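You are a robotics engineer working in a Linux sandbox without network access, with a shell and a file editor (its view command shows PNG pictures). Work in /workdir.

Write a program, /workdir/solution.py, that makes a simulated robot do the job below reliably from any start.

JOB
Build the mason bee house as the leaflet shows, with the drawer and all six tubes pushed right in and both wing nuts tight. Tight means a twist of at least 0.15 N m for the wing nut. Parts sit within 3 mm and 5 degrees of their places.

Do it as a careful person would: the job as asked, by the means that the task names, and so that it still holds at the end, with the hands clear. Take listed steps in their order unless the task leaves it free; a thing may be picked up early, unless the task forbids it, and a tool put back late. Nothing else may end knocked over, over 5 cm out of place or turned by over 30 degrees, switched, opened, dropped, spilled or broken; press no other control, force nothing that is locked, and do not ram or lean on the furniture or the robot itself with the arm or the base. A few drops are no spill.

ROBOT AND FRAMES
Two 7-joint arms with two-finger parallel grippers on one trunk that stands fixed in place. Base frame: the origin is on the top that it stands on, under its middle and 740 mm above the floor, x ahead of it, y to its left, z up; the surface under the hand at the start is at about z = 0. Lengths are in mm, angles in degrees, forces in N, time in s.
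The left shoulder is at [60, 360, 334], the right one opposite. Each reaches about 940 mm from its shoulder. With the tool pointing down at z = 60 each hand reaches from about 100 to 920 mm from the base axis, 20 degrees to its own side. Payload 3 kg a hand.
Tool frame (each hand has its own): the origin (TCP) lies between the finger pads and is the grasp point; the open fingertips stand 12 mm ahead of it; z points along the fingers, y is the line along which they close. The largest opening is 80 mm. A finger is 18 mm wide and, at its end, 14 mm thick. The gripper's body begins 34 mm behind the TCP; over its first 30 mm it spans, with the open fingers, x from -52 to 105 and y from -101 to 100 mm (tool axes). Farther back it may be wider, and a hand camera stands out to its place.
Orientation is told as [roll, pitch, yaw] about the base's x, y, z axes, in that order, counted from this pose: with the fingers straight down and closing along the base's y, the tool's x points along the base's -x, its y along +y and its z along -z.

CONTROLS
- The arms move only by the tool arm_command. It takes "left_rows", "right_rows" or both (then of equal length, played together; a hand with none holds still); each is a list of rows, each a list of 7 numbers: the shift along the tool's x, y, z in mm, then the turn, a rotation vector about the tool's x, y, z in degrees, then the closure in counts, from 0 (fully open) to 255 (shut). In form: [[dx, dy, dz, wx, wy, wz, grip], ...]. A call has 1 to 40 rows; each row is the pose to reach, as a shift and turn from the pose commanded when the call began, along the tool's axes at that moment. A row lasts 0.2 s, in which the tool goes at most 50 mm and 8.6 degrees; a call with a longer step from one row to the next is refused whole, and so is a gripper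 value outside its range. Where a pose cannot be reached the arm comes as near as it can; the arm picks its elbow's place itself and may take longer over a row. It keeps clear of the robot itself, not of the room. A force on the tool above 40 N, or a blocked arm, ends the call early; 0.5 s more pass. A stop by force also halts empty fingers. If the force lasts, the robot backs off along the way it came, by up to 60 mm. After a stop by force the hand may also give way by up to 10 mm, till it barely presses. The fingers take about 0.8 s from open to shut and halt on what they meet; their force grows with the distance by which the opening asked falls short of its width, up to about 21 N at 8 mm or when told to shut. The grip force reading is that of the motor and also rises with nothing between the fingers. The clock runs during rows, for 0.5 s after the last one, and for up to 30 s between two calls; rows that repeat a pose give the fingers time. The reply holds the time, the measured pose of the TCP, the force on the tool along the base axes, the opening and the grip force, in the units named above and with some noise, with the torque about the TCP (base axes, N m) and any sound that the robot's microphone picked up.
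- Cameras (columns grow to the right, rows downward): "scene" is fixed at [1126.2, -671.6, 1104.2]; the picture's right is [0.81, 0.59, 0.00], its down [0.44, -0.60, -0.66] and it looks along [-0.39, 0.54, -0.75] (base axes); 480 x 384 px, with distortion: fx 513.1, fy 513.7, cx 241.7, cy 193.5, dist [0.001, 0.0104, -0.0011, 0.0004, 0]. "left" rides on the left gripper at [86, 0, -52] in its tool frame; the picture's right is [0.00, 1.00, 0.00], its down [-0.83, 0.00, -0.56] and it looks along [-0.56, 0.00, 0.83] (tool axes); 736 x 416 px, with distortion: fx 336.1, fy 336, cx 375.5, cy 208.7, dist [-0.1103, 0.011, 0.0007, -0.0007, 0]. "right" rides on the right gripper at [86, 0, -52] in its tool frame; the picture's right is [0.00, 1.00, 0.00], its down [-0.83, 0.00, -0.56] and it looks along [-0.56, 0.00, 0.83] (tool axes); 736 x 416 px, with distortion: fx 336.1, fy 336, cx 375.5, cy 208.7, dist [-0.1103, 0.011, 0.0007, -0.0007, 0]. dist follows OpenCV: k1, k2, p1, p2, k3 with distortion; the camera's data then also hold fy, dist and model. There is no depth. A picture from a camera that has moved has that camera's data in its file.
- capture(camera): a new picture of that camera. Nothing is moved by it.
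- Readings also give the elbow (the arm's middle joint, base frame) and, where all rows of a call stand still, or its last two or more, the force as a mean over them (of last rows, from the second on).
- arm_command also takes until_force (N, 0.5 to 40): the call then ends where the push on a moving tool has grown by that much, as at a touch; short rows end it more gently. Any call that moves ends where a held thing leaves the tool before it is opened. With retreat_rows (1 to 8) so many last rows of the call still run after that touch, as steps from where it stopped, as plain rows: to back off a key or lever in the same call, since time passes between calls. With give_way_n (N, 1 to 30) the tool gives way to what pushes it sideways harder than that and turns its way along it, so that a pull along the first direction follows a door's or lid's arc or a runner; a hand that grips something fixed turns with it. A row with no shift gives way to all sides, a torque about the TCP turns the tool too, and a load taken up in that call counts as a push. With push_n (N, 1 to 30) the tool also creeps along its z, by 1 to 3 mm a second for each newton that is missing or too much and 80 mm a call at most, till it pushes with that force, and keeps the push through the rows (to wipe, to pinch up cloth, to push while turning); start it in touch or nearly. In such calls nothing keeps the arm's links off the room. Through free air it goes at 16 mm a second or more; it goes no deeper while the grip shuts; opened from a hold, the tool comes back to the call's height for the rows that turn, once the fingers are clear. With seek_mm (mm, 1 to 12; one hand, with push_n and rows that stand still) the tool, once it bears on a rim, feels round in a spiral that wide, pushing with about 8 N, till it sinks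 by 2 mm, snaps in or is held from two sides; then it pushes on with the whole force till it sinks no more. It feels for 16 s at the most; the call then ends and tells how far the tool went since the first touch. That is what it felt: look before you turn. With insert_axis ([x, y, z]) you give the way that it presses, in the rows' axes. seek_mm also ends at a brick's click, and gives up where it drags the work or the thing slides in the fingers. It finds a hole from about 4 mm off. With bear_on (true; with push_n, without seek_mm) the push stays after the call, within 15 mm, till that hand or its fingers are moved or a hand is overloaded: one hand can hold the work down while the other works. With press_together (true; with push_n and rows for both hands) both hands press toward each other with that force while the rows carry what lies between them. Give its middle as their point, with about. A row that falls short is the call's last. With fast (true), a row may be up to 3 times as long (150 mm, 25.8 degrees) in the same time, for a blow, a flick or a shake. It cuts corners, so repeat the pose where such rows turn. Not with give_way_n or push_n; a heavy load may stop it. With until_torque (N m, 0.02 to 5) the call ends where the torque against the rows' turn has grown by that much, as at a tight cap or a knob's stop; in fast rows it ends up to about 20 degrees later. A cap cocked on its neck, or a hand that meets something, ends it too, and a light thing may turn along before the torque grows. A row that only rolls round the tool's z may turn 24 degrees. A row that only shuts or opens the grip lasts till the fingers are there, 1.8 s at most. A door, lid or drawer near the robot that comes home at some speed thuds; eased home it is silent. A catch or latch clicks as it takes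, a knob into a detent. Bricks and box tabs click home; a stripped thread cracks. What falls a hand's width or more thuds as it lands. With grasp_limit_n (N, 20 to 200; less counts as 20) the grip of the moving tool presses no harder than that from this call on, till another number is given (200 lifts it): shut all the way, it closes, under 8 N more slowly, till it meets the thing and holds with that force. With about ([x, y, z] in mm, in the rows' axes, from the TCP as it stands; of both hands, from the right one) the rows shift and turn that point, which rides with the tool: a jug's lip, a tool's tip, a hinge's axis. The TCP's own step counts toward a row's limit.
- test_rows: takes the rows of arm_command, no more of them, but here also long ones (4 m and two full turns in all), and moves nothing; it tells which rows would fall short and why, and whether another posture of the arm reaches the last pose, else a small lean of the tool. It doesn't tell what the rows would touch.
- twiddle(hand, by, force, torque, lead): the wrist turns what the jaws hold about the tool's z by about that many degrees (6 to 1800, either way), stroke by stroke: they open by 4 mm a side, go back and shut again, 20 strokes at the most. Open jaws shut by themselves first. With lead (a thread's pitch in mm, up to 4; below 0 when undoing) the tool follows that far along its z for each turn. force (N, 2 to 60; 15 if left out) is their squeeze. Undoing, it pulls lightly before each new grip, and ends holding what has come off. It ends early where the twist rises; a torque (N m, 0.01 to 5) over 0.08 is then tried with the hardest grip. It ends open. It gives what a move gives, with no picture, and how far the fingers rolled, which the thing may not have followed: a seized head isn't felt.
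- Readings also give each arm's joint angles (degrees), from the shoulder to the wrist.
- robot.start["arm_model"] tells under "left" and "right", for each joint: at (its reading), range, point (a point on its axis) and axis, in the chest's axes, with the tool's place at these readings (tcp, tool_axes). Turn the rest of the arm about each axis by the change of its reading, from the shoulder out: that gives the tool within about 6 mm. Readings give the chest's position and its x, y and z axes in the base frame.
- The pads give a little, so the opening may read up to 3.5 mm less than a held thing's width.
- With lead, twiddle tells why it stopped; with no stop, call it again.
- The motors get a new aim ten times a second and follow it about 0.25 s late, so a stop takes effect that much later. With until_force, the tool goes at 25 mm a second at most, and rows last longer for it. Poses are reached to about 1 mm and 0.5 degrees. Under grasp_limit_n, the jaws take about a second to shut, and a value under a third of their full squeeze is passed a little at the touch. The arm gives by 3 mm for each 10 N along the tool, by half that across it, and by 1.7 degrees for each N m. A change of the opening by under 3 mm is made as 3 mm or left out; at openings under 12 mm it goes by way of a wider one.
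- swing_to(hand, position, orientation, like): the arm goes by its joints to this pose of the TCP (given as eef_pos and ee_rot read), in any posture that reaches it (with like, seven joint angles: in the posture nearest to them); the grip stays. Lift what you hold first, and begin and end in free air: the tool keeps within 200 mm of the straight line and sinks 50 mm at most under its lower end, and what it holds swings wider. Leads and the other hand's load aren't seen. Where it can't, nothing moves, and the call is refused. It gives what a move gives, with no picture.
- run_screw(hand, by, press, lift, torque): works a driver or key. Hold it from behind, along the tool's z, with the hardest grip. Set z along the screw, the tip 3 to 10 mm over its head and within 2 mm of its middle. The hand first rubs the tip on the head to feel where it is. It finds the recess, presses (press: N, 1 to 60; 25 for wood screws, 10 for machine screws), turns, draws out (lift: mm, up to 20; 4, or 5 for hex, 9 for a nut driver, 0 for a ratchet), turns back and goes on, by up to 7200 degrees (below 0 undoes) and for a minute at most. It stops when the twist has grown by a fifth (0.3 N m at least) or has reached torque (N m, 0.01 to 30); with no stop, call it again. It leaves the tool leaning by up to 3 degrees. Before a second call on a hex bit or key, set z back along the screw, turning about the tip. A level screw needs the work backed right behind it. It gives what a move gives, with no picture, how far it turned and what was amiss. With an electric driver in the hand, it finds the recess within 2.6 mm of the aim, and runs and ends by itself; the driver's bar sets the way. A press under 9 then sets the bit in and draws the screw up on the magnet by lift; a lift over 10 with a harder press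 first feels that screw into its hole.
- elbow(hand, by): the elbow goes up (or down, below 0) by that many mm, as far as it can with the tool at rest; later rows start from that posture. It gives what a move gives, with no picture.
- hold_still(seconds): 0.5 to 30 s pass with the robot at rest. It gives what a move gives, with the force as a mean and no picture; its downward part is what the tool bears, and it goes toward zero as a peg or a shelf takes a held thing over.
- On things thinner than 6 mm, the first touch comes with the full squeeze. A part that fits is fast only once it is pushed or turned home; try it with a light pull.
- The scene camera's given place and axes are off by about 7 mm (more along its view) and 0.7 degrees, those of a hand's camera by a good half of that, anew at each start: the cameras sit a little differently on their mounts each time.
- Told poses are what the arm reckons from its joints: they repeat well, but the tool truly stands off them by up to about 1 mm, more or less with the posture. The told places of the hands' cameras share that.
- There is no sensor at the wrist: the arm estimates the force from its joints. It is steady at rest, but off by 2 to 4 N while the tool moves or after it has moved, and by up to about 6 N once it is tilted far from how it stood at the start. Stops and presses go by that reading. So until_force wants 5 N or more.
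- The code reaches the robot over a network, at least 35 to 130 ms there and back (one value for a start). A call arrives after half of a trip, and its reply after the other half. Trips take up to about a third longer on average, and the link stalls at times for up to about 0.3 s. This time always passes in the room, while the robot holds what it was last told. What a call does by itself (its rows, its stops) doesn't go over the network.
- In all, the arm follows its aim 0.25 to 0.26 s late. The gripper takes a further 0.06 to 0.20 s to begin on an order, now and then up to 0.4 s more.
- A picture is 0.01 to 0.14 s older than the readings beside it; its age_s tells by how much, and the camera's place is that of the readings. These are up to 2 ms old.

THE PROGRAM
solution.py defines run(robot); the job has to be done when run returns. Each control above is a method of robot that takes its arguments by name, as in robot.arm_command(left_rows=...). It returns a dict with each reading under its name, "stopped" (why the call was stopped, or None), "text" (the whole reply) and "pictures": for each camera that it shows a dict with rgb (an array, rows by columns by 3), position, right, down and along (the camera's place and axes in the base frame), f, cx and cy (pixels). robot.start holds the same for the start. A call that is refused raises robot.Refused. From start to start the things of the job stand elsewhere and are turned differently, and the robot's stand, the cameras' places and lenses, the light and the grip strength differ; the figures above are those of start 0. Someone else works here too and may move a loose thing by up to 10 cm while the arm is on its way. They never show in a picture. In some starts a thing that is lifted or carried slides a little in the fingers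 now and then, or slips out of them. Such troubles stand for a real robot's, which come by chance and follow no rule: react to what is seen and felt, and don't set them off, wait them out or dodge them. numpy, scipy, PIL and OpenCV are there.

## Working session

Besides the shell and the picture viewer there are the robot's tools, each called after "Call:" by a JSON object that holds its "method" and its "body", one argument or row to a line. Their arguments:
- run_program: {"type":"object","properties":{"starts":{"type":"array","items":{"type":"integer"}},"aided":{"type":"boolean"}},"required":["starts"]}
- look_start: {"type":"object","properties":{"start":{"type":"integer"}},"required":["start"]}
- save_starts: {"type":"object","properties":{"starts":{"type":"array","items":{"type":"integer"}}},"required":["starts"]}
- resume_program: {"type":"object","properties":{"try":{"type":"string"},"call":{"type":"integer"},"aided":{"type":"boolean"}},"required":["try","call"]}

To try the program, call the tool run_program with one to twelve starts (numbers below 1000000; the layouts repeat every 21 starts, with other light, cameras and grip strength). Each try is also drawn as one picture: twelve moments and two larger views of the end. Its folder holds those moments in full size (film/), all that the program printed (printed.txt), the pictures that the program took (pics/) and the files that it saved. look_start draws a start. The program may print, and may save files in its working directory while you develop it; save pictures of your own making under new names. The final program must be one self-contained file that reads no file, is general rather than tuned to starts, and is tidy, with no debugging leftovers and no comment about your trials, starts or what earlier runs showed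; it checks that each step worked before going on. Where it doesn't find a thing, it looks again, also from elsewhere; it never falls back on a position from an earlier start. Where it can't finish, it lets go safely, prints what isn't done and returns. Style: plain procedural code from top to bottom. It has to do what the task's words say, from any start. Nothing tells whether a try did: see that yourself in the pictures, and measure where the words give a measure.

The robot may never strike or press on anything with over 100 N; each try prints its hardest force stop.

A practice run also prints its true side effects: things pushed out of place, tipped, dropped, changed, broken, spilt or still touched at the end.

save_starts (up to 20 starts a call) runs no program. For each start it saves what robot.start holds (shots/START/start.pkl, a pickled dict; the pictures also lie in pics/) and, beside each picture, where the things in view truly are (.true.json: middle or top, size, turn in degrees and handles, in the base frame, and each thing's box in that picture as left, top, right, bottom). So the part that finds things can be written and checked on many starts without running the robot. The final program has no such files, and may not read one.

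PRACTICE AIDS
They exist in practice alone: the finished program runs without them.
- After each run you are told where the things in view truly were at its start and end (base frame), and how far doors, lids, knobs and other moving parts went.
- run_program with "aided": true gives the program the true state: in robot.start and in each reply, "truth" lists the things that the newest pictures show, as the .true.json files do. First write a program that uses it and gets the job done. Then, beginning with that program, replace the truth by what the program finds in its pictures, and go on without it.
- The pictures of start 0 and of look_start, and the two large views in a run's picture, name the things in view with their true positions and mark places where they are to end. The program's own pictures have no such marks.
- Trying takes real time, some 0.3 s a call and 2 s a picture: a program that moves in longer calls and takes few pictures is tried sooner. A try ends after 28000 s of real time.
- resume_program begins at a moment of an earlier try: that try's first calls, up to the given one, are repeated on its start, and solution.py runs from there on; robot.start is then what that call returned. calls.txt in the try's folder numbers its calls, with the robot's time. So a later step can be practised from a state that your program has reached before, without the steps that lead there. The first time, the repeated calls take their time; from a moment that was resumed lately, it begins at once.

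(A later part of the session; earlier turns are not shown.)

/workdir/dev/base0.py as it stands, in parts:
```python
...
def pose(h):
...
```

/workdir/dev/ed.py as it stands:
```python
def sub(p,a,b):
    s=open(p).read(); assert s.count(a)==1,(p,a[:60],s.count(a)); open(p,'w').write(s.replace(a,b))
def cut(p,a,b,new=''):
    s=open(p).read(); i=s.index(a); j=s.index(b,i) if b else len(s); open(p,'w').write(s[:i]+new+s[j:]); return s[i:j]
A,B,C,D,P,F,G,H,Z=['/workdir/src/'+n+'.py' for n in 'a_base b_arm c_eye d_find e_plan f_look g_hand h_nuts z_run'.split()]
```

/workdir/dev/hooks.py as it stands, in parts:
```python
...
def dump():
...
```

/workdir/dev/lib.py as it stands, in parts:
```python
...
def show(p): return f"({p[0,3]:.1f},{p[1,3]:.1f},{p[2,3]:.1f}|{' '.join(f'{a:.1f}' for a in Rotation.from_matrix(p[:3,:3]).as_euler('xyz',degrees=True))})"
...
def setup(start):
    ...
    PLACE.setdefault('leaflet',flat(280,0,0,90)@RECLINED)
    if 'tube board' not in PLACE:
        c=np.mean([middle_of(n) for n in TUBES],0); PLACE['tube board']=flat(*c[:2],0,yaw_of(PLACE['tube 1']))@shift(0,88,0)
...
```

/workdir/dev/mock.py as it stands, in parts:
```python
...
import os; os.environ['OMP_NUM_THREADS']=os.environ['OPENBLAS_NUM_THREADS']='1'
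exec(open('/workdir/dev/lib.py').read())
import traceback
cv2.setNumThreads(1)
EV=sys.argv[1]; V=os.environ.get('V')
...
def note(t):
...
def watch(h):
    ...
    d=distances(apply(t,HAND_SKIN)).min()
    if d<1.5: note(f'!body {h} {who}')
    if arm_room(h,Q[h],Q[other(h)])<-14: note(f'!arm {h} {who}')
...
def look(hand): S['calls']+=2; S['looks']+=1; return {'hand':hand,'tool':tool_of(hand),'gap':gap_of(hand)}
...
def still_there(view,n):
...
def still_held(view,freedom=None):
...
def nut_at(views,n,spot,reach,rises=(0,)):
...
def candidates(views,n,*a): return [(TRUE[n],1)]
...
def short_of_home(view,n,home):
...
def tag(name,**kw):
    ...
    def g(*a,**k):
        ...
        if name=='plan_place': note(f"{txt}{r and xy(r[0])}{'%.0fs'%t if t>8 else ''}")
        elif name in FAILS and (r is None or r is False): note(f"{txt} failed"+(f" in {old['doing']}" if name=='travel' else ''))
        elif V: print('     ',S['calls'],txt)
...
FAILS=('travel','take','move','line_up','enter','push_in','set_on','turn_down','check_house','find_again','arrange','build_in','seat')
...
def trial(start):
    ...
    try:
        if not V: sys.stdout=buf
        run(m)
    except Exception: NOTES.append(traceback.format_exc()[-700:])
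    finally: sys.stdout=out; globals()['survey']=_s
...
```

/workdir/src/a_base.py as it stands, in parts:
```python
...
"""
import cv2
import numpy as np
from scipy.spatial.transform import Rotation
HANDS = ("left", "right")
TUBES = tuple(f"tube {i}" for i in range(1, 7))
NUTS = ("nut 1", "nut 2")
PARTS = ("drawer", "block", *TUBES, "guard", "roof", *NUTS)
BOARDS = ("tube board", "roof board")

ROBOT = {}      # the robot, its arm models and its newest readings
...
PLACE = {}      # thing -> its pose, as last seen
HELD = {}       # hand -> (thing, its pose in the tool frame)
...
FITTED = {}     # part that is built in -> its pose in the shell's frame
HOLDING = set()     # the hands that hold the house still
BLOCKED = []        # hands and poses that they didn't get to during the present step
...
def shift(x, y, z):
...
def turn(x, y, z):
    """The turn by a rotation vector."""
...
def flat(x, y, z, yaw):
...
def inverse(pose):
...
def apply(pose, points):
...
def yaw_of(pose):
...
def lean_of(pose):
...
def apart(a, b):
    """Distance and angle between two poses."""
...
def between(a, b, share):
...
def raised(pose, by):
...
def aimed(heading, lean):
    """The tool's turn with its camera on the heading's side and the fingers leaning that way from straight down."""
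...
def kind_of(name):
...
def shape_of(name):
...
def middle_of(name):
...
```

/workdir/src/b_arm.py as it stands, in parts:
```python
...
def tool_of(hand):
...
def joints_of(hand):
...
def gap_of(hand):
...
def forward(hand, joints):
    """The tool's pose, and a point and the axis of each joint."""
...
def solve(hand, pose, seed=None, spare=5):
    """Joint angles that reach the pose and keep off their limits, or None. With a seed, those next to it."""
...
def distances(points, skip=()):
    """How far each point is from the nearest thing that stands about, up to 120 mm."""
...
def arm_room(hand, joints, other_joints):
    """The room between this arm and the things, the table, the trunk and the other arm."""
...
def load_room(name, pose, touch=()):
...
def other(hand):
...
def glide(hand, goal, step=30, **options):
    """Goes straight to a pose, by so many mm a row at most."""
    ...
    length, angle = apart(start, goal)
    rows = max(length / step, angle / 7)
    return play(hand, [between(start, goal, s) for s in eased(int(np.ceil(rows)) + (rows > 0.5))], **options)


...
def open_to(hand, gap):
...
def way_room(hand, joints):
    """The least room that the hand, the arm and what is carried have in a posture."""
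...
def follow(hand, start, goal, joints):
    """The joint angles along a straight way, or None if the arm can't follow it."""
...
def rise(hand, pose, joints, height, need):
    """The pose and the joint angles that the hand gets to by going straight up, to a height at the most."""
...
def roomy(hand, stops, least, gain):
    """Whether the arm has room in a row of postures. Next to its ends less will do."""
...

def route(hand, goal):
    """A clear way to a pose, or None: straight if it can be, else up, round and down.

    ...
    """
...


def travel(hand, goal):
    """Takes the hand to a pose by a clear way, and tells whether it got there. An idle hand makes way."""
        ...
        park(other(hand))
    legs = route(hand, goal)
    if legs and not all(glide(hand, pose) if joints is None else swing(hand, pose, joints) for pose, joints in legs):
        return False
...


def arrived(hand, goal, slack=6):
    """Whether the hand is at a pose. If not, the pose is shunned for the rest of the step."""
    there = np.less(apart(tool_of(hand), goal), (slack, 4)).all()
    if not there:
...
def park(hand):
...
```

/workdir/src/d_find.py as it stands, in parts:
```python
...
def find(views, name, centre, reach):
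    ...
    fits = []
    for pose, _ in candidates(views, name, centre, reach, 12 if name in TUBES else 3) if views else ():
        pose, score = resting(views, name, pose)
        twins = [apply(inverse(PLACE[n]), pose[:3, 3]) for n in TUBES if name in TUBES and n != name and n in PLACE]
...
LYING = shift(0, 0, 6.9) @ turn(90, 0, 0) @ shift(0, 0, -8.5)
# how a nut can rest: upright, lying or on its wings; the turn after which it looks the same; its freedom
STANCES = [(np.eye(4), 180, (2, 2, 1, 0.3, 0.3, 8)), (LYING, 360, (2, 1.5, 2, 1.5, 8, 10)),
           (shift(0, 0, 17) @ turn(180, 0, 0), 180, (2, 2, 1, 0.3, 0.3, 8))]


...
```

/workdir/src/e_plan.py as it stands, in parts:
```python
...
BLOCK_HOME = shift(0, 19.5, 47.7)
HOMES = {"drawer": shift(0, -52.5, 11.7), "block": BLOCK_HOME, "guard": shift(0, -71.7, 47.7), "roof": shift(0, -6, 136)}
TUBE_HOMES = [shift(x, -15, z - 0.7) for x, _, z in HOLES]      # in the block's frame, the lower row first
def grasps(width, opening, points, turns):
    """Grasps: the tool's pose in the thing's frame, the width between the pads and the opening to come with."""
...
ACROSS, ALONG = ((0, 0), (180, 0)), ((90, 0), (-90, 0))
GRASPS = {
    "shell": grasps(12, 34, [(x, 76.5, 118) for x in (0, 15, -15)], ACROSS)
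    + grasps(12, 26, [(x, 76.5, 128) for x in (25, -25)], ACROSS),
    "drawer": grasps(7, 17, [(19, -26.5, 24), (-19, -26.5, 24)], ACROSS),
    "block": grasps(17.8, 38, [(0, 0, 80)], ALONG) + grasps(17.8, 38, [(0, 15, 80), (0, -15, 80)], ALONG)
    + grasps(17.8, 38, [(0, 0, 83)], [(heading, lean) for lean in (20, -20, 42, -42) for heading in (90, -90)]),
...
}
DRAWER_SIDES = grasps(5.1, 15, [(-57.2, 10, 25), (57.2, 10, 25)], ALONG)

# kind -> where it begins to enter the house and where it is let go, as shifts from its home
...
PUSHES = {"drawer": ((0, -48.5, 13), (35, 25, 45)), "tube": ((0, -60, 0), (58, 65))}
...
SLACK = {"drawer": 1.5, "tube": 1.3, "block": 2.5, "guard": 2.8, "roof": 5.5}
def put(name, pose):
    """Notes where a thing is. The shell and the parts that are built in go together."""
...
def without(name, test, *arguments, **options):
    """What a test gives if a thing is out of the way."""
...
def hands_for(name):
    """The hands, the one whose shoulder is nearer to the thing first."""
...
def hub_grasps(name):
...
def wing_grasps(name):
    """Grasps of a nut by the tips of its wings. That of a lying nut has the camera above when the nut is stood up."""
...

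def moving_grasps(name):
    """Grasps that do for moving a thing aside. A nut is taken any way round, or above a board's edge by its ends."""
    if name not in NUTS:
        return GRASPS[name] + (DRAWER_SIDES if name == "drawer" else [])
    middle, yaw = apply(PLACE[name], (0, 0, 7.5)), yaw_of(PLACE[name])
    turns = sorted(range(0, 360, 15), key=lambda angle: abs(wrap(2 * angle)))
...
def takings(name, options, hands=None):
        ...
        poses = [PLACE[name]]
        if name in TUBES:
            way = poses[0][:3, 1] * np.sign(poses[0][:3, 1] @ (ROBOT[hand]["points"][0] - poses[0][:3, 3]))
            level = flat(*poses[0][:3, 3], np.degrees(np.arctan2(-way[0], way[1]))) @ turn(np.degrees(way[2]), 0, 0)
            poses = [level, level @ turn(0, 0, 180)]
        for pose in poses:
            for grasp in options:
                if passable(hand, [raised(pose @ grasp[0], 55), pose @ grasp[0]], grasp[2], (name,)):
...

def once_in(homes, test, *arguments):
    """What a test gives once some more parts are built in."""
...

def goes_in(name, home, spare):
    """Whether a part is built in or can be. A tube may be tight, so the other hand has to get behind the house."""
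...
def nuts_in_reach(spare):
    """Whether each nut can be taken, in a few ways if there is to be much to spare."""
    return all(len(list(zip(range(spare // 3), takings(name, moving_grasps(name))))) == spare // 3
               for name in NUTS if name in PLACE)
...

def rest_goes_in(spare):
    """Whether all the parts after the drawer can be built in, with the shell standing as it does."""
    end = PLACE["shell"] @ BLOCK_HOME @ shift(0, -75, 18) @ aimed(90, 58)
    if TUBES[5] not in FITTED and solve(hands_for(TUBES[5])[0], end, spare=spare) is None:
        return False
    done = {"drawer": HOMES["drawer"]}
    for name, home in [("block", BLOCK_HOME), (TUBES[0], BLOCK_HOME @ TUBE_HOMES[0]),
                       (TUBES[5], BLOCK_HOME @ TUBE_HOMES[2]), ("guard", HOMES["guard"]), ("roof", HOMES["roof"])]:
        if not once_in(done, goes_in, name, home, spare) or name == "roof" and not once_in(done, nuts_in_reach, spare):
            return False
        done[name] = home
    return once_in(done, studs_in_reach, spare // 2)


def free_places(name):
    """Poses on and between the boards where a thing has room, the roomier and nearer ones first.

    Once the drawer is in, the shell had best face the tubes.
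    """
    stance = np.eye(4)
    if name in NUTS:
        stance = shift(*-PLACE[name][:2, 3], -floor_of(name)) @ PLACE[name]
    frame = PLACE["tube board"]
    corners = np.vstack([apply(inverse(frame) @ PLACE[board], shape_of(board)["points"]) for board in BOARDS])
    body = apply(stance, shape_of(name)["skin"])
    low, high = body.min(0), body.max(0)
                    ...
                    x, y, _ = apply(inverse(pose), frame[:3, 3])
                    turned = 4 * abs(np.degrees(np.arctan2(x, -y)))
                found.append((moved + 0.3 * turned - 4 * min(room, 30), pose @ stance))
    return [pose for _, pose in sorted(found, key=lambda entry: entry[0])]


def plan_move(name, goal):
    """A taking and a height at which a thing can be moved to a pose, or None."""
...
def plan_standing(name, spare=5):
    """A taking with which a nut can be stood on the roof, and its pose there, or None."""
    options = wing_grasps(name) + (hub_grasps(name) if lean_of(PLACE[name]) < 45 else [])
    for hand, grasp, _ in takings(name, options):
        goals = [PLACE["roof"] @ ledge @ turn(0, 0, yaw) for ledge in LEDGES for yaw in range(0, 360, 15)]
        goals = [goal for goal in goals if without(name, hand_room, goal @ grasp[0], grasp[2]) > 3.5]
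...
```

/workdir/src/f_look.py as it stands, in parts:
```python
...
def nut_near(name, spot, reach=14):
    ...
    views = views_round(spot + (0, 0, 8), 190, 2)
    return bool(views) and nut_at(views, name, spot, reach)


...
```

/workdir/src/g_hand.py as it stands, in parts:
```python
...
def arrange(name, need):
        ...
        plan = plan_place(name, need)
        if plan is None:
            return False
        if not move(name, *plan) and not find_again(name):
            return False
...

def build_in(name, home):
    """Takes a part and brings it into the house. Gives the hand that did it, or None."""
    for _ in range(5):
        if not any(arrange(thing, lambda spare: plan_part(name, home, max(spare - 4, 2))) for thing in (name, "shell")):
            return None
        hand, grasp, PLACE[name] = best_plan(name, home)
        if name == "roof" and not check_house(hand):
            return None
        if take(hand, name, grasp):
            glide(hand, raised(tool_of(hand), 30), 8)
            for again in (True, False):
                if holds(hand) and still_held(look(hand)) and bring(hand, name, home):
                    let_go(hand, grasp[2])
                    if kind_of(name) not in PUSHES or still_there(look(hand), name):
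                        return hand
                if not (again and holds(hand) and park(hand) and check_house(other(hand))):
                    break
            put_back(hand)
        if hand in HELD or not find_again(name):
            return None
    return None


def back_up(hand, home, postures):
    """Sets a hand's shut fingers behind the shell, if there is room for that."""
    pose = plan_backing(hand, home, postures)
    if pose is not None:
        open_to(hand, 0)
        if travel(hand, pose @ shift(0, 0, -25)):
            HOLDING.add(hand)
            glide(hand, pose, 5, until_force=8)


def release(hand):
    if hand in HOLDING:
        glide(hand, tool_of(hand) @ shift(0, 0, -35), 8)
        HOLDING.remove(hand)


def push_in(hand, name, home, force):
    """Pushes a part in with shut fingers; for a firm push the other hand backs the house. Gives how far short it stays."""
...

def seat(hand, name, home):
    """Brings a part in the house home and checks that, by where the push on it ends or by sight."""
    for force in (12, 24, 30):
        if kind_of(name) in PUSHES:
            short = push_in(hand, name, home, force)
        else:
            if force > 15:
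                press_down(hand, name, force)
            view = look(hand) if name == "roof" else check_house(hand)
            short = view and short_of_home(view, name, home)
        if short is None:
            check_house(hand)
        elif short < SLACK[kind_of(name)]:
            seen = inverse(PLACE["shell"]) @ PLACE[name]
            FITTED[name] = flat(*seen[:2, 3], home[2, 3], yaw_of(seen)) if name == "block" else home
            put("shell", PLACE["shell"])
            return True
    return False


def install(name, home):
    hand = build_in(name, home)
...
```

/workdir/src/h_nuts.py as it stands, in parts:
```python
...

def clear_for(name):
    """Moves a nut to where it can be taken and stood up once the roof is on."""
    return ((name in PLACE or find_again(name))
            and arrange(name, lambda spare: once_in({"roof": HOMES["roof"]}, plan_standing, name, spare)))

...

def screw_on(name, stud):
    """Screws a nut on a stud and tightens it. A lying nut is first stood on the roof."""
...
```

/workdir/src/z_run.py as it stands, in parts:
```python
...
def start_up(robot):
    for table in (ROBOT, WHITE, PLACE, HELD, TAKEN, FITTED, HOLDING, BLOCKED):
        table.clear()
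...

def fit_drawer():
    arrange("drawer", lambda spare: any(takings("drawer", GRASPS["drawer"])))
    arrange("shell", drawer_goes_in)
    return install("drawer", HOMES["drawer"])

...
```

```bash
cd /workdir; tail -n 1 /tmp/m1.txt | cut -c1-400; pkill -f mock.py; (V=1 timeout 200 python dev/mock.py - 10 > /tmp/v10.txt & V=1 python dev/mock.py - 5 > /tmp/v5.txt; wait); tail -n 32 /tmp/v5.txt | cut -c1-100; grep -v "^      " /tmp/v10.txt | cut -c1-200| head -20; tail -n 3 /tmp/v10.txt | cut -c1-200
```

```text
9/9 The bee house is built. c750 47s end(484,-23,-0) | plan_place(shell)(485,-23,-0); !body right push_in; plan_place(nut 1)(481,-173,-19); plan_place(nut 2)(430,-190,-61); plan_place(roof)None; arrange(roof) failed; plan_place(shell)(485,-23,-0); take(right,nut 2) failed; take(left,nut 2) failed; plan_place(nut 2)(430,-190,-31)
      632 travel(right)
      635 put_back(right)
      635 stand_up(nut 2)
      637 travel(right)
      640 travel(right)
      642 views_round()
      642 find_again(nut 2)
      642 arrange(nut 2)
      644 travel(right)
      650 take(right,nut 2)
      651 travel(right)
      652 travel(right)
      655 put_back(right)
      655 stand_up(nut 2)
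      657 travel(right)
      660 travel(right)
      662 views_round()
      662 find_again(nut 2)
      662 arrange(nut 2)
      664 travel(right)
      670 take(right,nut 2)
      671 travel(right)
      672 travel(right)
      675 put_back(right)
      675 stand_up(nut 2)
      675 release(left)
      675 put_back(left)
      675 release(right)
      675 put_back(right)
      675 travel(right)
Not done: nut 2
5/5  c675 41s end(508,80,15) | plan_place(shell)(513,60,-105); plan_place(shell)(513,60,15); !body r
```

```bash
cd /workdir; python - <<'E'
exec(open('/workdir/dev/ed.py').read())
M='/workdir/dev/mock.py'
sub(M,"elif name in FAILS and (r is None or r is False): note(f\"{txt} failed\"+(f\" in {old['doing']}\" if name=='travel' else ''))",
"""elif name in FAILS and (r is None or isinstance(r,(bool,np.bool_)) and not r):
            note(f"{txt} failed"+(f" in {old['doing']}" if name=='travel' else ''))
            if name=='travel' and V:
                h,g_=a; j=solve(h,g_,spare=2); print('  FROM',show(tool_of(h)),np.round(joints_of(h)),'%.0f'%way_room(h,joints_of(h)),'TO',show(g_),j is not None and (np.round(j),'%.0f'%way_room(h,j)))
                pickle.dump((dict(PLACE),dict(FITTED),dict(HELD),ROBOT['now'],h,g_),open('/tmp/travel.pkl','wb'))""")
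E
(V=1 timeout 120 python -u dev/mock.py - 10 > /tmp/v10.txt & V=1 python dev/mock.py - 5 > /tmp/v5.txt; wait); grep -A1 "travel.*failed" /tmp/v5.txt | cut -c1-250 | head; grep -v "^      " /tmp/v10.txt | cut -c1-200| head -20; tail -n 3 /tmp/v10.txt | cut -c1-200
```

```text
    551 travel(right) failed in stand_up
  FROM (427.2,-88.4,66.8|180.0 10.0 -108.0) [ 35.  17.   4. 148.  31.   8. -63.] 9 TO (463.9,-12.8,189.4|-180.0 -80.0 74.9) (array([ 31.,  11.,  -4., 146., 127.,  66.,  19.]), '21')
--
    556 travel(right) failed in views_round
  FROM (427.1,-88.4,66.8|180.0 10.0 -108.0) [ 36.  17.   4. 148.  32.   8. -64.] 9 TO (428.0,-84.6,133.9|-180.0 0.0 -120.0) (array([ 36.,   6.,   0., 145.,  -0.,  28., -23.]), '33')
    556 travel(right) failed in views_round
  FROM (427.1,-88.4,66.8|180.0 10.0 -108.0) [ 36.  17.   4. 148.  32.   8. -64.] 9 TO (369.3,-82.8,159.1|180.0 15.0 180.0) (array([ 39.,  -6.,   2., 159., -32.,  18.,  70.]), '57')
--
    571 travel(right) failed in stand_up
  FROM (427.2,-88.2,66.8|180.0 10.0 -108.0) [ 39.  17.   1. 148.  35.   8. -66.] 9 TO (465.7,-13.0,189.4|-180.0 -80.0 89.9) (array([ 25.,  15.,  -2., 140., 107.,  72.,  24.]), '25')
    77 plan_place(shell)(484,-23,15)
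    324 !body right push_in
    324 !body right push_in
    324 !body right push_in
    324 !body right push_in
    324 !body right push_in
    324 !body right push_in
    324 !body right push_in
    324 !body right push_in
    324 !body right push_in
    324 !body right push_in
    324 !body right push_in
    327 !body right push_in
    327 !body right push_in
    405 plan_place(roof)None
    405 arrange(roof) failed
    405 plan_place(shell)(484,-23,-0)
      466 travel(right)
      468 views_round()
      468 find_again(nut 1)
```

```bash
cd /workdir; cat > dev/o_why.py <<'E'
exec(open('/workdir/dev/lib.py').read())
def why(spare):
    out=''; done={"drawer": HOMES["drawer"]}
    for name, home in [("block", BLOCK_HOME), (TUBES[0], BLOCK_HOME @ TUBE_HOMES[0]),(TUBES[5], BLOCK_HOME @ TUBE_HOMES[2]), ("guard", HOMES["guard"]), ("roof", HOMES["roof"])]:
        out+='.' if once_in(done, goes_in, name, home, spare) else name[0] if name not in TUBES else name[-1]
        if name=='roof': out+='.' if once_in(done, nuts_in_reach, spare) else 'n'
        done[name] = home
    return out+('.' if once_in(done, studs_in_reach, spare // 2) else 's')
s=int(sys.argv[1]); setup(s); PLACE['stand']=PLACE['guard']; FITTED['drawer']=HOMES['drawer']
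PLACE.update(zip(TUBES, sorted((PLACE[name] for name in TUBES), key=lambda at: -apart(at, PLACE["shell"])[0])))
y0=PLACE['tube board'][1,3]+105+82.5; print(s,'front touches at',y0,'back at',PLACE['roof board'][1,3]-160-82.5,show(PLACE['roof board']),[show(PLACE[n]) for n in NUTS if n in PLACE])
for yaw in (0,15):
  for x in (480,530):
    row=[]
    for dy in (8,22,36,50,64,78):
        put('shell',flat(x,y0+dy,0,yaw)); row.append(why(8))
    print(yaw,x,' '.join(row),flush=True)
E
(for s in 4 10; do python dev/o_why.py $s; done > /tmp/o1.txt & for s in 0 2; do python dev/o_why.py $s; done > /tmp/o2.txt; wait); cat /tmp/o1.txt /tmp/o2.txt
```

```text
4 front touches at 12.5 back at 67.5 (545.0,310.0,0.0|0.0 0.0 90.0) ['(500.0,-105.0,7.5|0.0 0.0 90.0)', '(450.0,-116.8,15.0|90.0 0.0 -124.0)']
0 480 ....... ....... ....... ....... ....... .......
0 530 ....... ....... ....... ....... ....... .......
15 480 ....... ....... ....... ....... ....... .......
15 530 ....... ....... ....... ....... ....... .......
10 front touches at -87.5 back at -32.5 (545.0,210.0,0.0|0.0 0.0 90.0) ['(549.0,-133.6,7.0|90.0 0.0 7.0)', '(411.3,-189.4,15.0|90.0 0.0 -39.0)']
0 480 .....n. .....n. .....n. .....n. .....n. .......
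0 530 .....n. .....n. .....n. .....n. .....n. .......
15 480 .....n. .....n. .....n. .....n. ....... .......
15 530 .....n. .....n. .....n. .....n. .....n. .......
0 front touches at -37.5 back at 21.5 (541.0,264.0,0.0|0.0 0.0 88.0) ['(525.3,-126.2,15.0|90.0 0.0 128.0)', '(360.2,-162.5,7.0|90.0 0.0 114.0)']
0 480 .....n. .....n. ....... ....... ....... .......
0 530 .....n. ....... ....... ....... ....... .......
15 480 .....n. ....... ....... ....... ....... .......
15 530 .....n. .....n. ....... ....... ....... .......
2 front touches at -137.5 back at -82.5 (545.0,160.0,0.0|0.0 0.0 90.0) ['(478.5,-240.4,15.0|90.0 0.0 93.0)', '(378.4,-237.9,7.0|90.0 0.0 117.0)']
0 480 ....... ....... ....... ....... ....... .......
0 530 ....... ....... ....... ....... ....... .......
15 480 .....n. ....... ....... ....... ....... .......
15 530 .....n. .....n. ....... ....... ....... .......
```

```bash
cd /workdir; cat > /tmp/e5.py <<'E'
exec(open('/workdir/dev/ed.py').read())
cut(B,'def route(','def travel','''def escape(hand, pose, joints):
    """A pose next to a cramped one that has more room and a straight way to it, and its joint angles."""
    best, now = (pose, joints), way_room(hand, joints)
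    ways = [-pose[:3, 2]] + [apply(turn(0, 0, angle), (1, 0, up)) for angle in range(0, 360, 45) for up in (0, 1)]
    for way in ways if now < 25 else ():
        goal = shift(*50 * way / np.linalg.norm(way)) @ pose
        stops = follow(hand, pose, goal, joints)
        if stops and min(way_room(hand, stop) for stop in stops) > now - 2 and way_room(hand, stops[-1]) > way_room(hand, best[1]):
            best = goal, stops[-1]
    return best


def route(hand, start, now, goal, joints, asides):
    """A clear way between two poses with their joint angles, or None: straight if it can be, else up, round and down.

    Each leg is a pose, with the joint angles to swing to or None for a straight leg.
    """
    need = min(20, way_room(hand, now) - 2, way_room(hand, joints) - 2)
    stops = follow(hand, start, goal, now)
    if stops and (len(stops) < 8 or np.abs(stops[-1] - joints).max() < 12) and roomy(hand, stops, need, 1.5):
        return [(goal, None)]
    ends = [(*rise(hand, start, now, height, need), *rise(hand, goal, joints, height, need))
            for height in (0, 130, 180, 230, 280, 340, 400)]
    limits = ROBOT[hand]["range"] + [4, -4]
    for aside in asides:
        for arch in (0, 12, 25, 40):
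            detour = np.array([aside, -arch, 0, -arch / 2, 0, 1.5 * arch, 0])
            for first, a, last, b in ends:
                vias = [np.clip(via + detour, *limits.T) for via in (a, b) if detour.any()]
                legs = sorted(zip([a] + vias, vias + [b]), key=lambda leg: np.abs(leg[0] - leg[1]).max())
                if (min(way_room(hand, a), way_room(hand, b)) >= (10 if vias else 25)
                        and all(roomy(hand, np.linspace(p, q, int(np.abs(q - p).max() / 4) + 3), 8, 0.7) for p, q in legs)):
                    return ([(first, None)] * (first is not start) + [(forward(hand, via)[0], via) for via in vias]
                            + [(last, b)] + [(goal, None)] * (last is not goal))
    return None


def way_to(hand, goal):
    """The legs of a clear way to a pose, if need be out of a cramped spot and into one. None if there is no way."""
    joints = solve(hand, goal, spare=2)
    if joints is None or arm_room(hand, joints, joints_of(other(hand))) < -4:
        return None
    legs = route(hand, tool_of(hand), joints_of(hand), goal, joints, (0,))
    if legs is None:
        first, last = escape(hand, tool_of(hand), joints_of(hand)), escape(hand, goal, joints)
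        legs = route(hand, *first, *last, (0, -20, 20, -40))
        legs = legs and [(first[0], None), *legs, (goal, None)]
    return legs


''')
sub(B,'    legs = route(hand, goal)\n','    legs = way_to(hand, goal)\n')
sub(B,'there = np.less(apart(tool_of(hand), goal), (slack, 4)).all()','there = all(np.less(apart(tool_of(hand), goal), (slack, 4)))')
cut(P,'def once_in(','def goes_in','''def supposing(homes, drift, test, *arguments):
    """What a test gives once some more parts are built in and the house has been pushed back by so much."""
    places, fitted = dict(PLACE), dict(FITTED)
    FITTED.update({**homes, **fitted})
    put("shell", PLACE["shell"] @ shift(0, drift, 0))
    result = test(*arguments)
    for table, before in ((PLACE, places), (FITTED, fitted)):
        table.clear()
        table.update(before)
    return result


''')
cut(P,'def rest_goes_in','def free_places','''def rest_goes_in(spare):
    """Whether all the parts after the drawer can be built in where the shell stands, which gives way to the pushes."""
    end = PLACE["shell"] @ BLOCK_HOME @ shift(0, -75, 18) @ aimed(90, 58)
    if solve(hands_for(TUBES[5])[0], end, spare=spare) is None:
        return False
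    done, far = {"drawer": HOMES["drawer"]}, 20 + spare
    for name, home, drift in [("block", BLOCK_HOME, 0), (TUBES[0], BLOCK_HOME @ TUBE_HOMES[0], 0),
                              (TUBES[5], BLOCK_HOME @ TUBE_HOMES[2], far), ("guard", HOMES["guard"], far),
                              ("roof", HOMES["roof"], far)]:
        if not supposing(done, drift, goes_in, name, home, spare):
            return False
        if name == "guard" and not supposing(done, 8, nuts_in_reach, spare):
            return False
        done[name] = home
    return supposing(done, 15, studs_in_reach, spare // 2)


def off_site(name):
    """Whether a thing is out of the space between the boards, where the house is built."""
    frame = inverse(PLACE["tube board"])
    x, y, _ = apply(frame, middle_of(name))
    return x * np.sign(apply(frame, middle_of("roof board"))[0]) < 100 or abs(y) > 180


''')
sub(P,'''    Once the drawer is in, the shell had best face the tubes.
''','''    Once the drawer is in, the shell had best face the tubes, with room behind it.
''')
sub(P,'''                    turned = 4 * abs(np.degrees(np.arctan2(x, -y)))
''','''                    turned = 4 * abs(np.degrees(np.arctan2(x, -y)))
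                    moved, room = moved / 2, distances(apply(pose @ shift(0, 22, 0), foot), skip).min()
''')
sub(H,'''def clear_for(name):''','''def clear_site(name):
    """Moves a nut that lies where the house is built to a spot where it can be taken."""
    if name in PLACE and not off_site(name):
        arrange(name, lambda spare: off_site(name) and any(takings(name, nut_grasps(name))))


def clear_for(name):''')
sub(H,'once_in({"roof": HOMES["roof"]}, plan_standing','supposing({"roof": HOMES["roof"]}, 0, plan_standing')
sub(P,'''    options = wing_grasps(name) + (hub_grasps(name) if lean_of(PLACE[name]) < 45 else [])
    for hand, grasp, _ in takings(name, options):
''','''    for hand, grasp, _ in takings(name, nut_grasps(name)):
''')
sub(P,'''def moving_grasps(name):''','''def nut_grasps(name):
    """The grasps with which a nut can be stood up."""
    return wing_grasps(name) + (hub_grasps(name) if lean_of(PLACE[name]) < 45 else [])


def moving_grasps(name):''')
sub(Z,'''def fit_drawer():
''','''def fit_drawer():
    for nut in NUTS:
        clear_site(nut)
''')
M='/workdir/dev/mock.py'
sub(M,"if d<1.5: note(f'!body {h} {who}')","if d<(1.5 if who!='push_in' or S.get('free') else 0.01): note(f'!body {h} {who}')")
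sub(M,"        if not V: sys.stdout=buf\n","        if not V: sys.stdout=buf\n        signal.alarm(300)\n")
sub(M,"import traceback\n","import traceback,signal\ndef late(*a): raise TimeoutError\nsignal.signal(signal.SIGALRM,late)\n")
E
python /tmp/e5.py; cat > dev/mocks.sh <<'E'
#!/bin/bash
# usage: mocks.sh EVENTS start...
ev=$1; shift; rm -f /tmp/mock.txt
printf '%s\n' "$@" | xargs -P 2 -I{} sh -c "python /workdir/dev/mock.py $ev {} >> /tmp/mock.txt 2>&1"
sort -n /tmp/mock.txt | sed 's/The bee house is built\./OK/; s/plan_place//g' | cut -c1-${W:-420}
E
chmod +x dev/mocks.sh; dev/mocks.sh - $(seq 0 20)
```

```text
Still running in the background as job /tmp/bash_jobs.1000/25ab5cfc7fbd (pid 9794).
```

```bash
cat /tmp/bash_jobs.1000/25ab5cfc7fbd/stdout
```

```text
                        ~~~~~^^^^^^^^^^^^
                        ~~~~~^^^^^^^^^^^^
                        ~~~~~^^^^^^^^^^^^
                        ~~~~~^^^^^^^^^^^^
                        ~~~~~^^^^^^^^^^^^
                        ~~~~~^^^^^^^^^^^^
                        ~~~~~^^^^^^^^^^^^
                  ~~~^^^^^^^^^^^^^^^^^^^^^^^^^^^^^^^^^^^^^^^^
                  ~~~^^^^^^^^^^^^^^^^^^^^^^^^^^^^^^^^^^^^^^^^
                  ~~~^^^^^^^^^^^^^^^^^^^^^^^^^^^^^^^^^^^^^^^^
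                  ~~~^^^^^^^^^^^^^^^^^^^^^^^^^^^^^^^^^^^^^^^^
                  ~~~^^^^^^^^^^^^^^^^^^^^^^^^^^^^^^^^^^^^^^^^
                  ~~~^^^^^^^^^^^^^^^^^^^^^^^^^^^^^^^^^^^^^^^^
                  ~~~^^^^^^^^^^^^^^^^^^^^^^^^^^^^^^^^^^^^^^^^
    count = 40 if max(apart(base, pose)[1] for pose in poses) < 150 else 18
    count = 40 if max(apart(base, pose)[1] for pose in poses) < 150 else 18
    count = 40 if max(apart(base, pose)[1] for pose in poses) < 150 else 18
    count = 40 if max(apart(base, pose)[1] for pose in poses) < 150 else 18
    count = 40 if max(apart(base, pose)[1] for pose in poses) < 150 else 18
    count = 40 if max(apart(base, pose)[1] for pose in poses) < 150 else 18
    count = 40 if max(apart(base, pose)[1] for pose in poses) < 150 else 18
    if legs and not all(glide(hand, pose) if joints is None else swing(hand, pose, joints) for pose, joints in legs):
    if legs and not all(glide(hand, pose) if joints is None else swing(hand, pose, joints) for pose, joints in legs):
    if legs and not all(glide(hand, pose) if joints is None else swing(hand, pose, joints) for pose, joints in legs):
    if legs and not all(glide(hand, pose) if joints is None else swing(hand, pose, joints) for pose, joints in legs):
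    if legs and not all(glide(hand, pose) if joints is None else swing(hand, pose, joints) for pose, joints in legs):
    if legs and not all(glide(hand, pose) if joints is None else swing(hand, pose, joints) for pose, joints in legs):
    if legs and not all(glide(hand, pose) if joints is None else swing(hand, pose, joints) for pose, joints in legs):
    return play(hand, [between(start, goal, s) for s in eased(int(np.ceil(rows)) + (rows > 0.5))], **options)
    return play(hand, [between(start, goal, s) for s in eased(int(np.ceil(rows)) + (rows > 0.5))], **options)
    return play(hand, [between(start, goal, s) for s in eased(int(np.ceil(rows)) + (rows > 0.5))], **options)
    return play(hand, [between(start, goal, s) for s in eased(int(np.ceil(rows)) + (rows > 0.5))], **options)
    return play(hand, [between(start, goal, s) for s in eased(int(np.ceil(rows)) + (rows > 0.5))], **options)
    return play(hand, [between(start, goal, s) for s in eased(int(np.ceil(rows)) + (rows > 0.5))], **options)
    return play(hand, [between(start, goal, s) for s in eased(int(np.ceil(rows)) + (rows > 0.5))], **options)
  File "/workdir/src/b_arm.py", line 174, in play
  File "/workdir/src/b_arm.py", line 174, in play
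  File "/workdir/src/b_arm.py", line 174, in play
  File "/workdir/src/b_arm.py", line 174, in play
  File "/workdir/src/b_arm.py", line 174, in play
  File "/workdir/src/b_arm.py", line 174, in play
  File "/workdir/src/b_arm.py", line 174, in play
  File "/workdir/src/b_arm.py", line 195, in glide
  File "/workdir/src/b_arm.py", line 195, in glide
  File "/workdir/src/b_arm.py", line 195, in glide
  File "/workdir/src/b_arm.py", line 195, in glide
  File "/workdir/src/b_arm.py", line 195, in glide
  File "/workdir/src/b_arm.py", line 195, in glide
  File "/workdir/src/b_arm.py", line 195, in glide
  File "/workdir/src/b_arm.py", line 321, in <genexpr>
  File "/workdir/src/b_arm.py", line 321, in <genexpr>
  File "/workdir/src/b_arm.py", line 321, in <genexpr>
  File "/workdir/src/b_arm.py", line 321, in <genexpr>
  File "/workdir/src/b_arm.py", line 321, in <genexpr>
  File "/workdir/src/b_arm.py", line 321, in <genexpr>
  File "/workdir/src/b_arm.py", line 321, in <genexpr>
0/0 OK c733 53s end(535,15,2) | (nut 1)(515,-174,128); (shell)(535,10,-105); (shell)(535,-7,-0); !body right push_in; (nut 1)(515,-174,38); (nut 2)(413,-157,114); travel(right) failed in stand_up; travel(left) failed in steady
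ValueError: max() iterable argument is empty
ValueError: max() iterable argument is empty
ValueError: max() iterable argument is empty
ValueError: max() iterable argument is empty
ValueError: max() iterable argument is empty
ValueError: max() iterable argument is empty
ValueError: max() iterable argument is empty
1/1 OK c691 43s end(547,63,2) | (nut 1)(493,-107,80); (shell)(547,43,-0); !body right push_in; (nut 1)(493,-107,20); (nut 2)(408,-107,111)
2/2 OK c660 67s end(479,-88,17) | (shell)(485,-108,15); !body right push_in; (nut 1)(481,-240,33); (nut 2)(413,-240,27); travel(left) failed in steady
3/3  c492 39s end(492,64,15) | (shell)(498,42,15)11s; !body right push_in; (nut 1)(511,-107,50); (nut 2)(409,-141,127); ^^^^^^^^^^^^^^^^^^^^^^^^^^^^^^^^^^^^^^^^^^^^^^^^^^^^^^^^^^^^^^^^^^^^^^^^^^^^^^^^^^^^^^^^^^
4/4 OK c632 40s end(536,67,-0) | (shell)(536,42,-0); !body right push_in; (nut 2)(447,-141,-124); travel(left) failed in steady
5/5 OK c632 41s end(530,63,-0) | (shell)(513,60,-105); (shell)(530,43,-0); !body right push_in; travel(left) failed in steady
6/6 OK c679 71s end(486,-86,17) | (nut 1)(506,-240,-27); (shell)(492,-107,15); !body right push_in; (nut 1)(506,-240,3); (nut 2)(404,-308,137); travel(left) failed in steady
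7/7  c638 56s end(465,-37,17) | (nut 1)(501,-224,122); (shell)(470,-58,15); !body right push_in; (nut 1)(501,-224,62); (nut 2)(416,-241,130); travel(right) failed in steady; ^^^^^^^^^^^^^^^^^^^^^^^^^^^^^^^^^^^^^^^^^^^^^^^^^^^^^^^^^^^^^^^^^^^^^^^^^^^^^^^^^^^^^^^^^^
8/8 OK c646 48s end(513,-21,0) | (shell)(513,-41,-0); !body right push_in; (nut 1)(476,-191,-44); travel(left) failed in steady
9/9 OK c669 44s end(456,-16,79) | (nut 1)(481,-173,-19); (nut 2)(430,-207,-151)8s; !body right push_in; (nut 2)(430,-224,-121)
10/10 OK c641 154s end(496,-22,15) | (nut 1)None98s; arrange(nut 1) failed; (shell)(501,-40,15)11s; !body right push_in; (nut 1)(532,-173,7); travel(left) failed in steady
11/11 OK c619 31s end(548,63,-2) | (drawer)(640,274,-90); (shell)(531,59,-75); (shell)(548,42,-0); !body right push_in
12/12  c587 68s end(497,81,-2) | (nut 1)None30s; arrange(nut 1) failed; (shell)(496,60,-0); !body right push_in; (nut 1)(527,-90,28); (nut 2)(442,-107,-63); ^^^^^^^^^^^^^^^^^^^^^^^^^^^^^^^^^^^^^^^^^^^^^^^^^^^^^^^^^^^^^^^^^^^^^^^^^^^^^^^^^^^^^^^^^^
13/13  c641 53s end(530,61,2) | (nut 1)(510,-90,32); (shell)(530,42,-0); !body right push_in; (nut 2)(425,-107,-170); ^^^^^^^^^^^^^^^^^^^^^^^^^^^^^^^^^^^^^^^^^^^^^^^^^^^^^^^^^^^^^^^^^^^^^^^^^^^^^^^^^^^^^^^^^^
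14/14  c623 46s end(480,61,13) | (shell)(484,59,105); (shell)(484,42,15); !body right push_in; (nut 1)(464,-107,-43); ^^^^^^^^^^^^^^^^^^^^^^^^^^^^^^^^^^^^^^^^^^^^^^^^^^^^^^^^^^^^^^^^^^^^^^^^^^^^^^^^^^^^^^^^^^
15/15  c626 50s end(458,-41,17) | (shell)(462,-57,90); (shell)(462,-57,15); !body right push_in; (nut 2)(408,-241,133); travel(right) failed in steady; ^^^^^^^^^^^^^^^^^^^^^^^^^^^^^^^^^^^^^^^^^^^^^^^^^^^^^^^^^^^^^^^^^^^^^^^^^^^^^^^^^^^^^^^^^^
16/16 OK c659 68s end(492,-36,13) | (nut 1)(510,-190,55); (shell)(497,-57,15); !body right push_in; (nut 1)(510,-190,25); travel(left) failed in steady
17/17 OK c651 56s end(536,63,-0) | (shell)(519,59,-105); (shell)(536,42,-0); !body right push_in; (nut 1)(498,-90,8); travel(left) failed in steady
18/18  c493 42s end(492,-120,-28) | (shell)(481,-138,-30)13s; !body right push_in; (nut 1)(313,-157,-142); ^^^^^^^^^^^^^^^^^^^^^^^^^^^^^^^^^^^^^^^^^^^^^^^^^^^^^^^^^^^^^^^^^^^^^^^^^^^^^^^^^^^^^^^^^^
19/19 OK c622 37s end(464,-35,73) | (shell)(485,-41,75); !body right push_in; (nut 2)(447,-241,87)
20/20 OK c671 104s end(530,-37,2) | (nut 2)None46s; arrange(nut 2) failed; (shell)(530,-58,-0); !body right push_in; (nut 1)(510,-241,134); (nut 2)(408,-241,56); travel(right) failed in steady
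```

```bash
cd /workdir; cat > /tmp/e6.py <<'E'
exec(open('/workdir/dev/ed.py').read())
sub(B,'''    rows = max(length / step, angle / 7)
''','''    rows = max(length / step, angle / 7, 0.1)
''')
sub(B,'''        legs = legs and [(first[0], None), *legs, (goal, None)]
''','''        legs = legs and [(first[0], None), *legs] + [(goal, None)] * (last[0] is not goal)
''')
sub(A,'''HOLDING = set() ''','''SLOTS = []      # the poses of tubes in their rack
HOLDING = set() ''')
sub(Z,'TAKEN, FITTED, HOLDING, BLOCKED):','TAKEN, FITTED, SLOTS, HOLDING, BLOCKED):')
sub(F,'''    PLACE.update(zip(TUBES, sorted((PLACE[name] for name in TUBES), key=lambda at: -apart(at, PLACE["shell"])[0])))
''','''    SLOTS.extend(sorted((PLACE[name] for name in TUBES), key=lambda at: -apart(at, PLACE["shell"])[0]))
    PLACE.update(zip(TUBES, SLOTS))
''')
sub(P,'''    if name not in NUTS:
        return GRASPS[name] + (DRAWER_SIDES if name == "drawer" else [])
''','''    if name not in NUTS:
        return MOVING_GRASPS.get(kind_of(name), GRASPS[kind_of(name)])
''')
sub(P,'''DRAWER_SIDES = grasps(5.1, 15, [(-57.2, 10, 25), (57.2, 10, 25)], ALONG)
''','''MOVING_GRASPS = {
    "drawer": GRASPS["drawer"] + grasps(5.1, 15, [(-57.2, 10, 24), (57.2, 10, 24)], ALONG)
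    + grasps(5.2, 15, [(0, 45.8, 24)], ACROSS),
    "tube": grasps(13, 19, [(0, y, 7) for y in (0, 15, -15)], ALONG),
}
''')
sub(P,'''            poses = [level, level @ turn(0, 0, 180)]
''','''            poses = [level, level @ turn(0, 0, 180)] if options is GRASPS["tube"] else poses
''')
sub(P,'''    stance = np.eye(4)
    if name in NUTS:
        stance =''','''    if name in TUBES:
        empty = [slot for slot in SLOTS if distances(slot[None, :3, 3], (name,))[0] > 10]
        return sorted((slot @ turn(0, 0, yaw) for slot in empty for yaw in (0, 180)), key=lambda at: sum(apart(PLACE[name], at)))
    stance = np.eye(4)
    if name in NUTS:
        stance =''')
cut(P,'def plan_move(','STUDS = ','''def plan_move(name, goal, options):
    """One of some takings, and a height at which a thing can be moved to a pose with it, or None."""
    way = [between(PLACE[name], goal, share) for share in np.linspace(0, 1, 11)]
    for lift in (7, 16, 30, 45, 105):
        if min(load_room(name, raised(pose, lift), FITTED if name == "shell" else ()) for pose in way) > 5:
            for hand, grasp, _ in options:
                tools = [raised(pose, lift) @ grasp[0] for pose in way] + [goal @ grasp[0]]
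                if without(name, passable, hand, tools, grasp[2]):
                    return hand, grasp, lift
            return None
    return None


def plan_place(name, need):
    """A pose of a thing at which a need is met, with the move that takes it there, or None."""
    start = PLACE[name]
    options = list(islice(takings(name, moving_grasps(name)), 12))
    places = free_places(name) if options else []
    for spare, goals in ((14, places[:80]), (8, places[:700]), (3, places[:200])):
        for goal in goals:
            put(name, goal)
            fine = need(spare)
            put(name, start)
            move = fine and plan_move(name, goal, options)
            if move:
                return goal, *move
    return None


''')
sub(A,'import cv2\n','from itertools import islice\n\nimport cv2\n')
sub(P,'''len(list(zip(range(spare // 3), takings(name, moving_grasps(name))))) == spare // 3''','''len(list(islice(takings(name, moving_grasps(name)), spare // 3))) == spare // 3''')
# finding a tube that lies on the ground
sub(D,'''    for pose, _ in candidates(views, name, centre, reach, 12 if name in TUBES else 3) if views else ():
''','''    starts = candidates(views, name, centre, reach, 12 if name in TUBES else 3) if views else []
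    if views and name in TUBES and SLOTS:
        starts += candidates(views, name, centre, reach, 8, rest=11)
    for pose, _ in starts:
''')
sub(D,'''# how a nut can rest: upright, lying or on its wings; the turn after which it looks the same; its freedom
STANCES = [(np.eye(4), 180, (2, 2, 1, 0.3, 0.3, 8)), (LYING, 360, (2, 1.5, 2, 1.5, 8, 10)),
           (shift(0, 0, 17) @ turn(180, 0, 0), 180, (2, 2, 1, 0.3, 0.3, 8))]
''','''# how a nut can rest, upright or lying; the turn after which it looks the same; its freedom
STANCES = [(np.eye(4), 180, (2, 2, 1, 0.3, 0.3, 8)), (LYING, 360, (2, 1.5, 2, 1.5, 8, 10))]
''')
sub(F,'''    return bool(views) and nut_at(views, name, spot, reach)
''','''    return bool(views) and nut_at(views, name, spot, reach, (0, 4, 8) if spot[2] > 20 and reach < 50 else (0,))
''')
cut(G,'def build_in(','def back_up','''def build_in(name, home):
    """Takes a part and brings it into the house. Gives the hand that did it, or None."""
    for _ in range(7):
        if not any(arrange(thing, lambda spare: plan_part(name, home, max(spare - 4, 2))) for thing in (name, "shell")):
            if not (arrange("shell", lambda spare: any(takings(name, moving_grasps(name)))) and find_again(name)):
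                return None
            continue
        hand, grasp, PLACE[name] = best_plan(name, home)
        if name == "roof" and not check_house(hand):
            return None
        if take(hand, name, grasp):
            glide(hand, raised(tool_of(hand), 30), 8)
            for again in (True, False):
                if holds(hand) and still_held(look(hand)) and bring(hand, name, home):
                    let_go(hand, grasp[2])
                    if kind_of(name) not in PUSHES or still_there(look(hand), name):
                        return hand
                if not (again and holds(hand) and park(hand) and check_house(other(hand))):
                    break
            put_back(hand)
        if hand in HELD:
            return None
        if fell_in(hand, name, home):
            return hand
        if not find_again(name):
            return None
    return None


def fell_in(hand, name, home):
    """Whether a part that was lost next to its place in the house is there."""
    if np.linalg.norm(middle_of(name)[:2] - apply(PLACE["shell"] @ home, shape_of(name)["middle"])[:2]) > 60:
        return False
    stood = PLACE.pop(name)
    view = check_house(hand)
    if view and short_of_home(view, name, home) is not None:
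        return True
    PLACE[name] = stood
    return False


''')
cut(G,'def seat(','def install','''def seat(hand, name, home):
    """Brings a part in the house home and checks that, by where the push on it ends or by sight."""
    for force in (12, 24, 30, 30):
        if kind_of(name) in PUSHES:
            short = push_in(hand, name, home, force)
        else:
            if force > 15:
                press_down(hand, name, force)
            view = look(hand) if name == "roof" else check_house(hand)
            short = view and short_of_home(view, name, home)
        if short is None:
            check_house(hand)
        elif short < SLACK[kind_of(name)]:
            seen = inverse(PLACE["shell"]) @ PLACE[name]
            FITTED[name] = flat(*seen[:2, 3], home[2, 3], yaw_of(seen)) if name == "block" else home
            put("shell", PLACE["shell"])
            return True
    return False


''')
cut(H,'def screw_on','','''def on_stud(name, stud):
    """Whether a nut sits upright on a stud, below its tip."""
    x, y, z = apply(inverse(PLACE["roof"] @ stud), PLACE[name][:3, 3])
    return np.hypot(x, y) < 4 and z < 8 and lean_of(PLACE[name]) < 5


def turn_on(name, stud):
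    """Turns a nut that already sits on a stud down, with either hand. Tells whether it came tight."""
    for hand in hands_for(name):
        plan = plan_turning(stud, hand, 2)
        if plan:
            open_to(hand, 42)
            if travel(hand, raised(plan[0], 25)):
                steady(other(hand), stud, plan[1])
                return let_off(hand, turn_down(hand, name, stud, plan[0]))
    return False


def let_off(hand, outcome):
    """Takes both hands off the roof, and passes the outcome of their work on."""
    glide(hand, raised(tool_of(hand), 40), 10)
    release(other(hand))
    put_back(hand)
    return outcome


def put_on(name, stud):
    """Takes an upright nut to a stud and turns it down, or stands a lying one up. Tells whether the nut came tight."""
    plan = plan_screwing(name, stud)
    if plan is None:
        if clear_for(name):
            stand_up(name)
        return False
    hand, grasp, start, postures = plan
    if not take(hand, name, grasp):
        return False
    glide(hand, raised(tool_of(hand), 45), 8)
    return let_off(hand, gap_of(hand) < 15 and set_on(hand, stud, start, postures) and turn_down(hand, name, stud, start))


def screw_on(name, stud):
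    """Screws a nut on a stud and tightens it."""
    for _ in range(8):
        if not find_again(name):
            return False
        if turn_on(name, stud) if on_stud(name, stud) else put_on(name, stud):
            FITTED[name] = FITTED["roof"] @ stud @ turn(0, 0, yaw_of(PLACE[name]) - yaw_of(PLACE["roof"]))
            check_house(HANDS[0])
            return True
    return False
''')
sub(G,'''        if plan is None:
            return False
        if not move(name, *plan) and not find_again(name):''','''        if plan is None:
            break
        if not move(name, *plan) and not find_again(name):''')
M='/workdir/dev/mock.py'
sub(M,"NOTES.append(traceback.format_exc()[-700:])","NOTES.insert(0,' '.join(traceback.format_exc()[-900:].replace('^','').replace('~','').split())[-330:])")
sub(M,"if d<(1.5 if who!='push_in' or S.get('free') else 0.01): note","if d<1.5 and (who!='push_in' or S.get('free')): note")
E
python /tmp/e6.py; dev/mocks.sh msx $(seq 21 41)
```

```text
Still running in the background as job /tmp/bash_jobs.1000/f7c2f5203010 (pid 9894).
```

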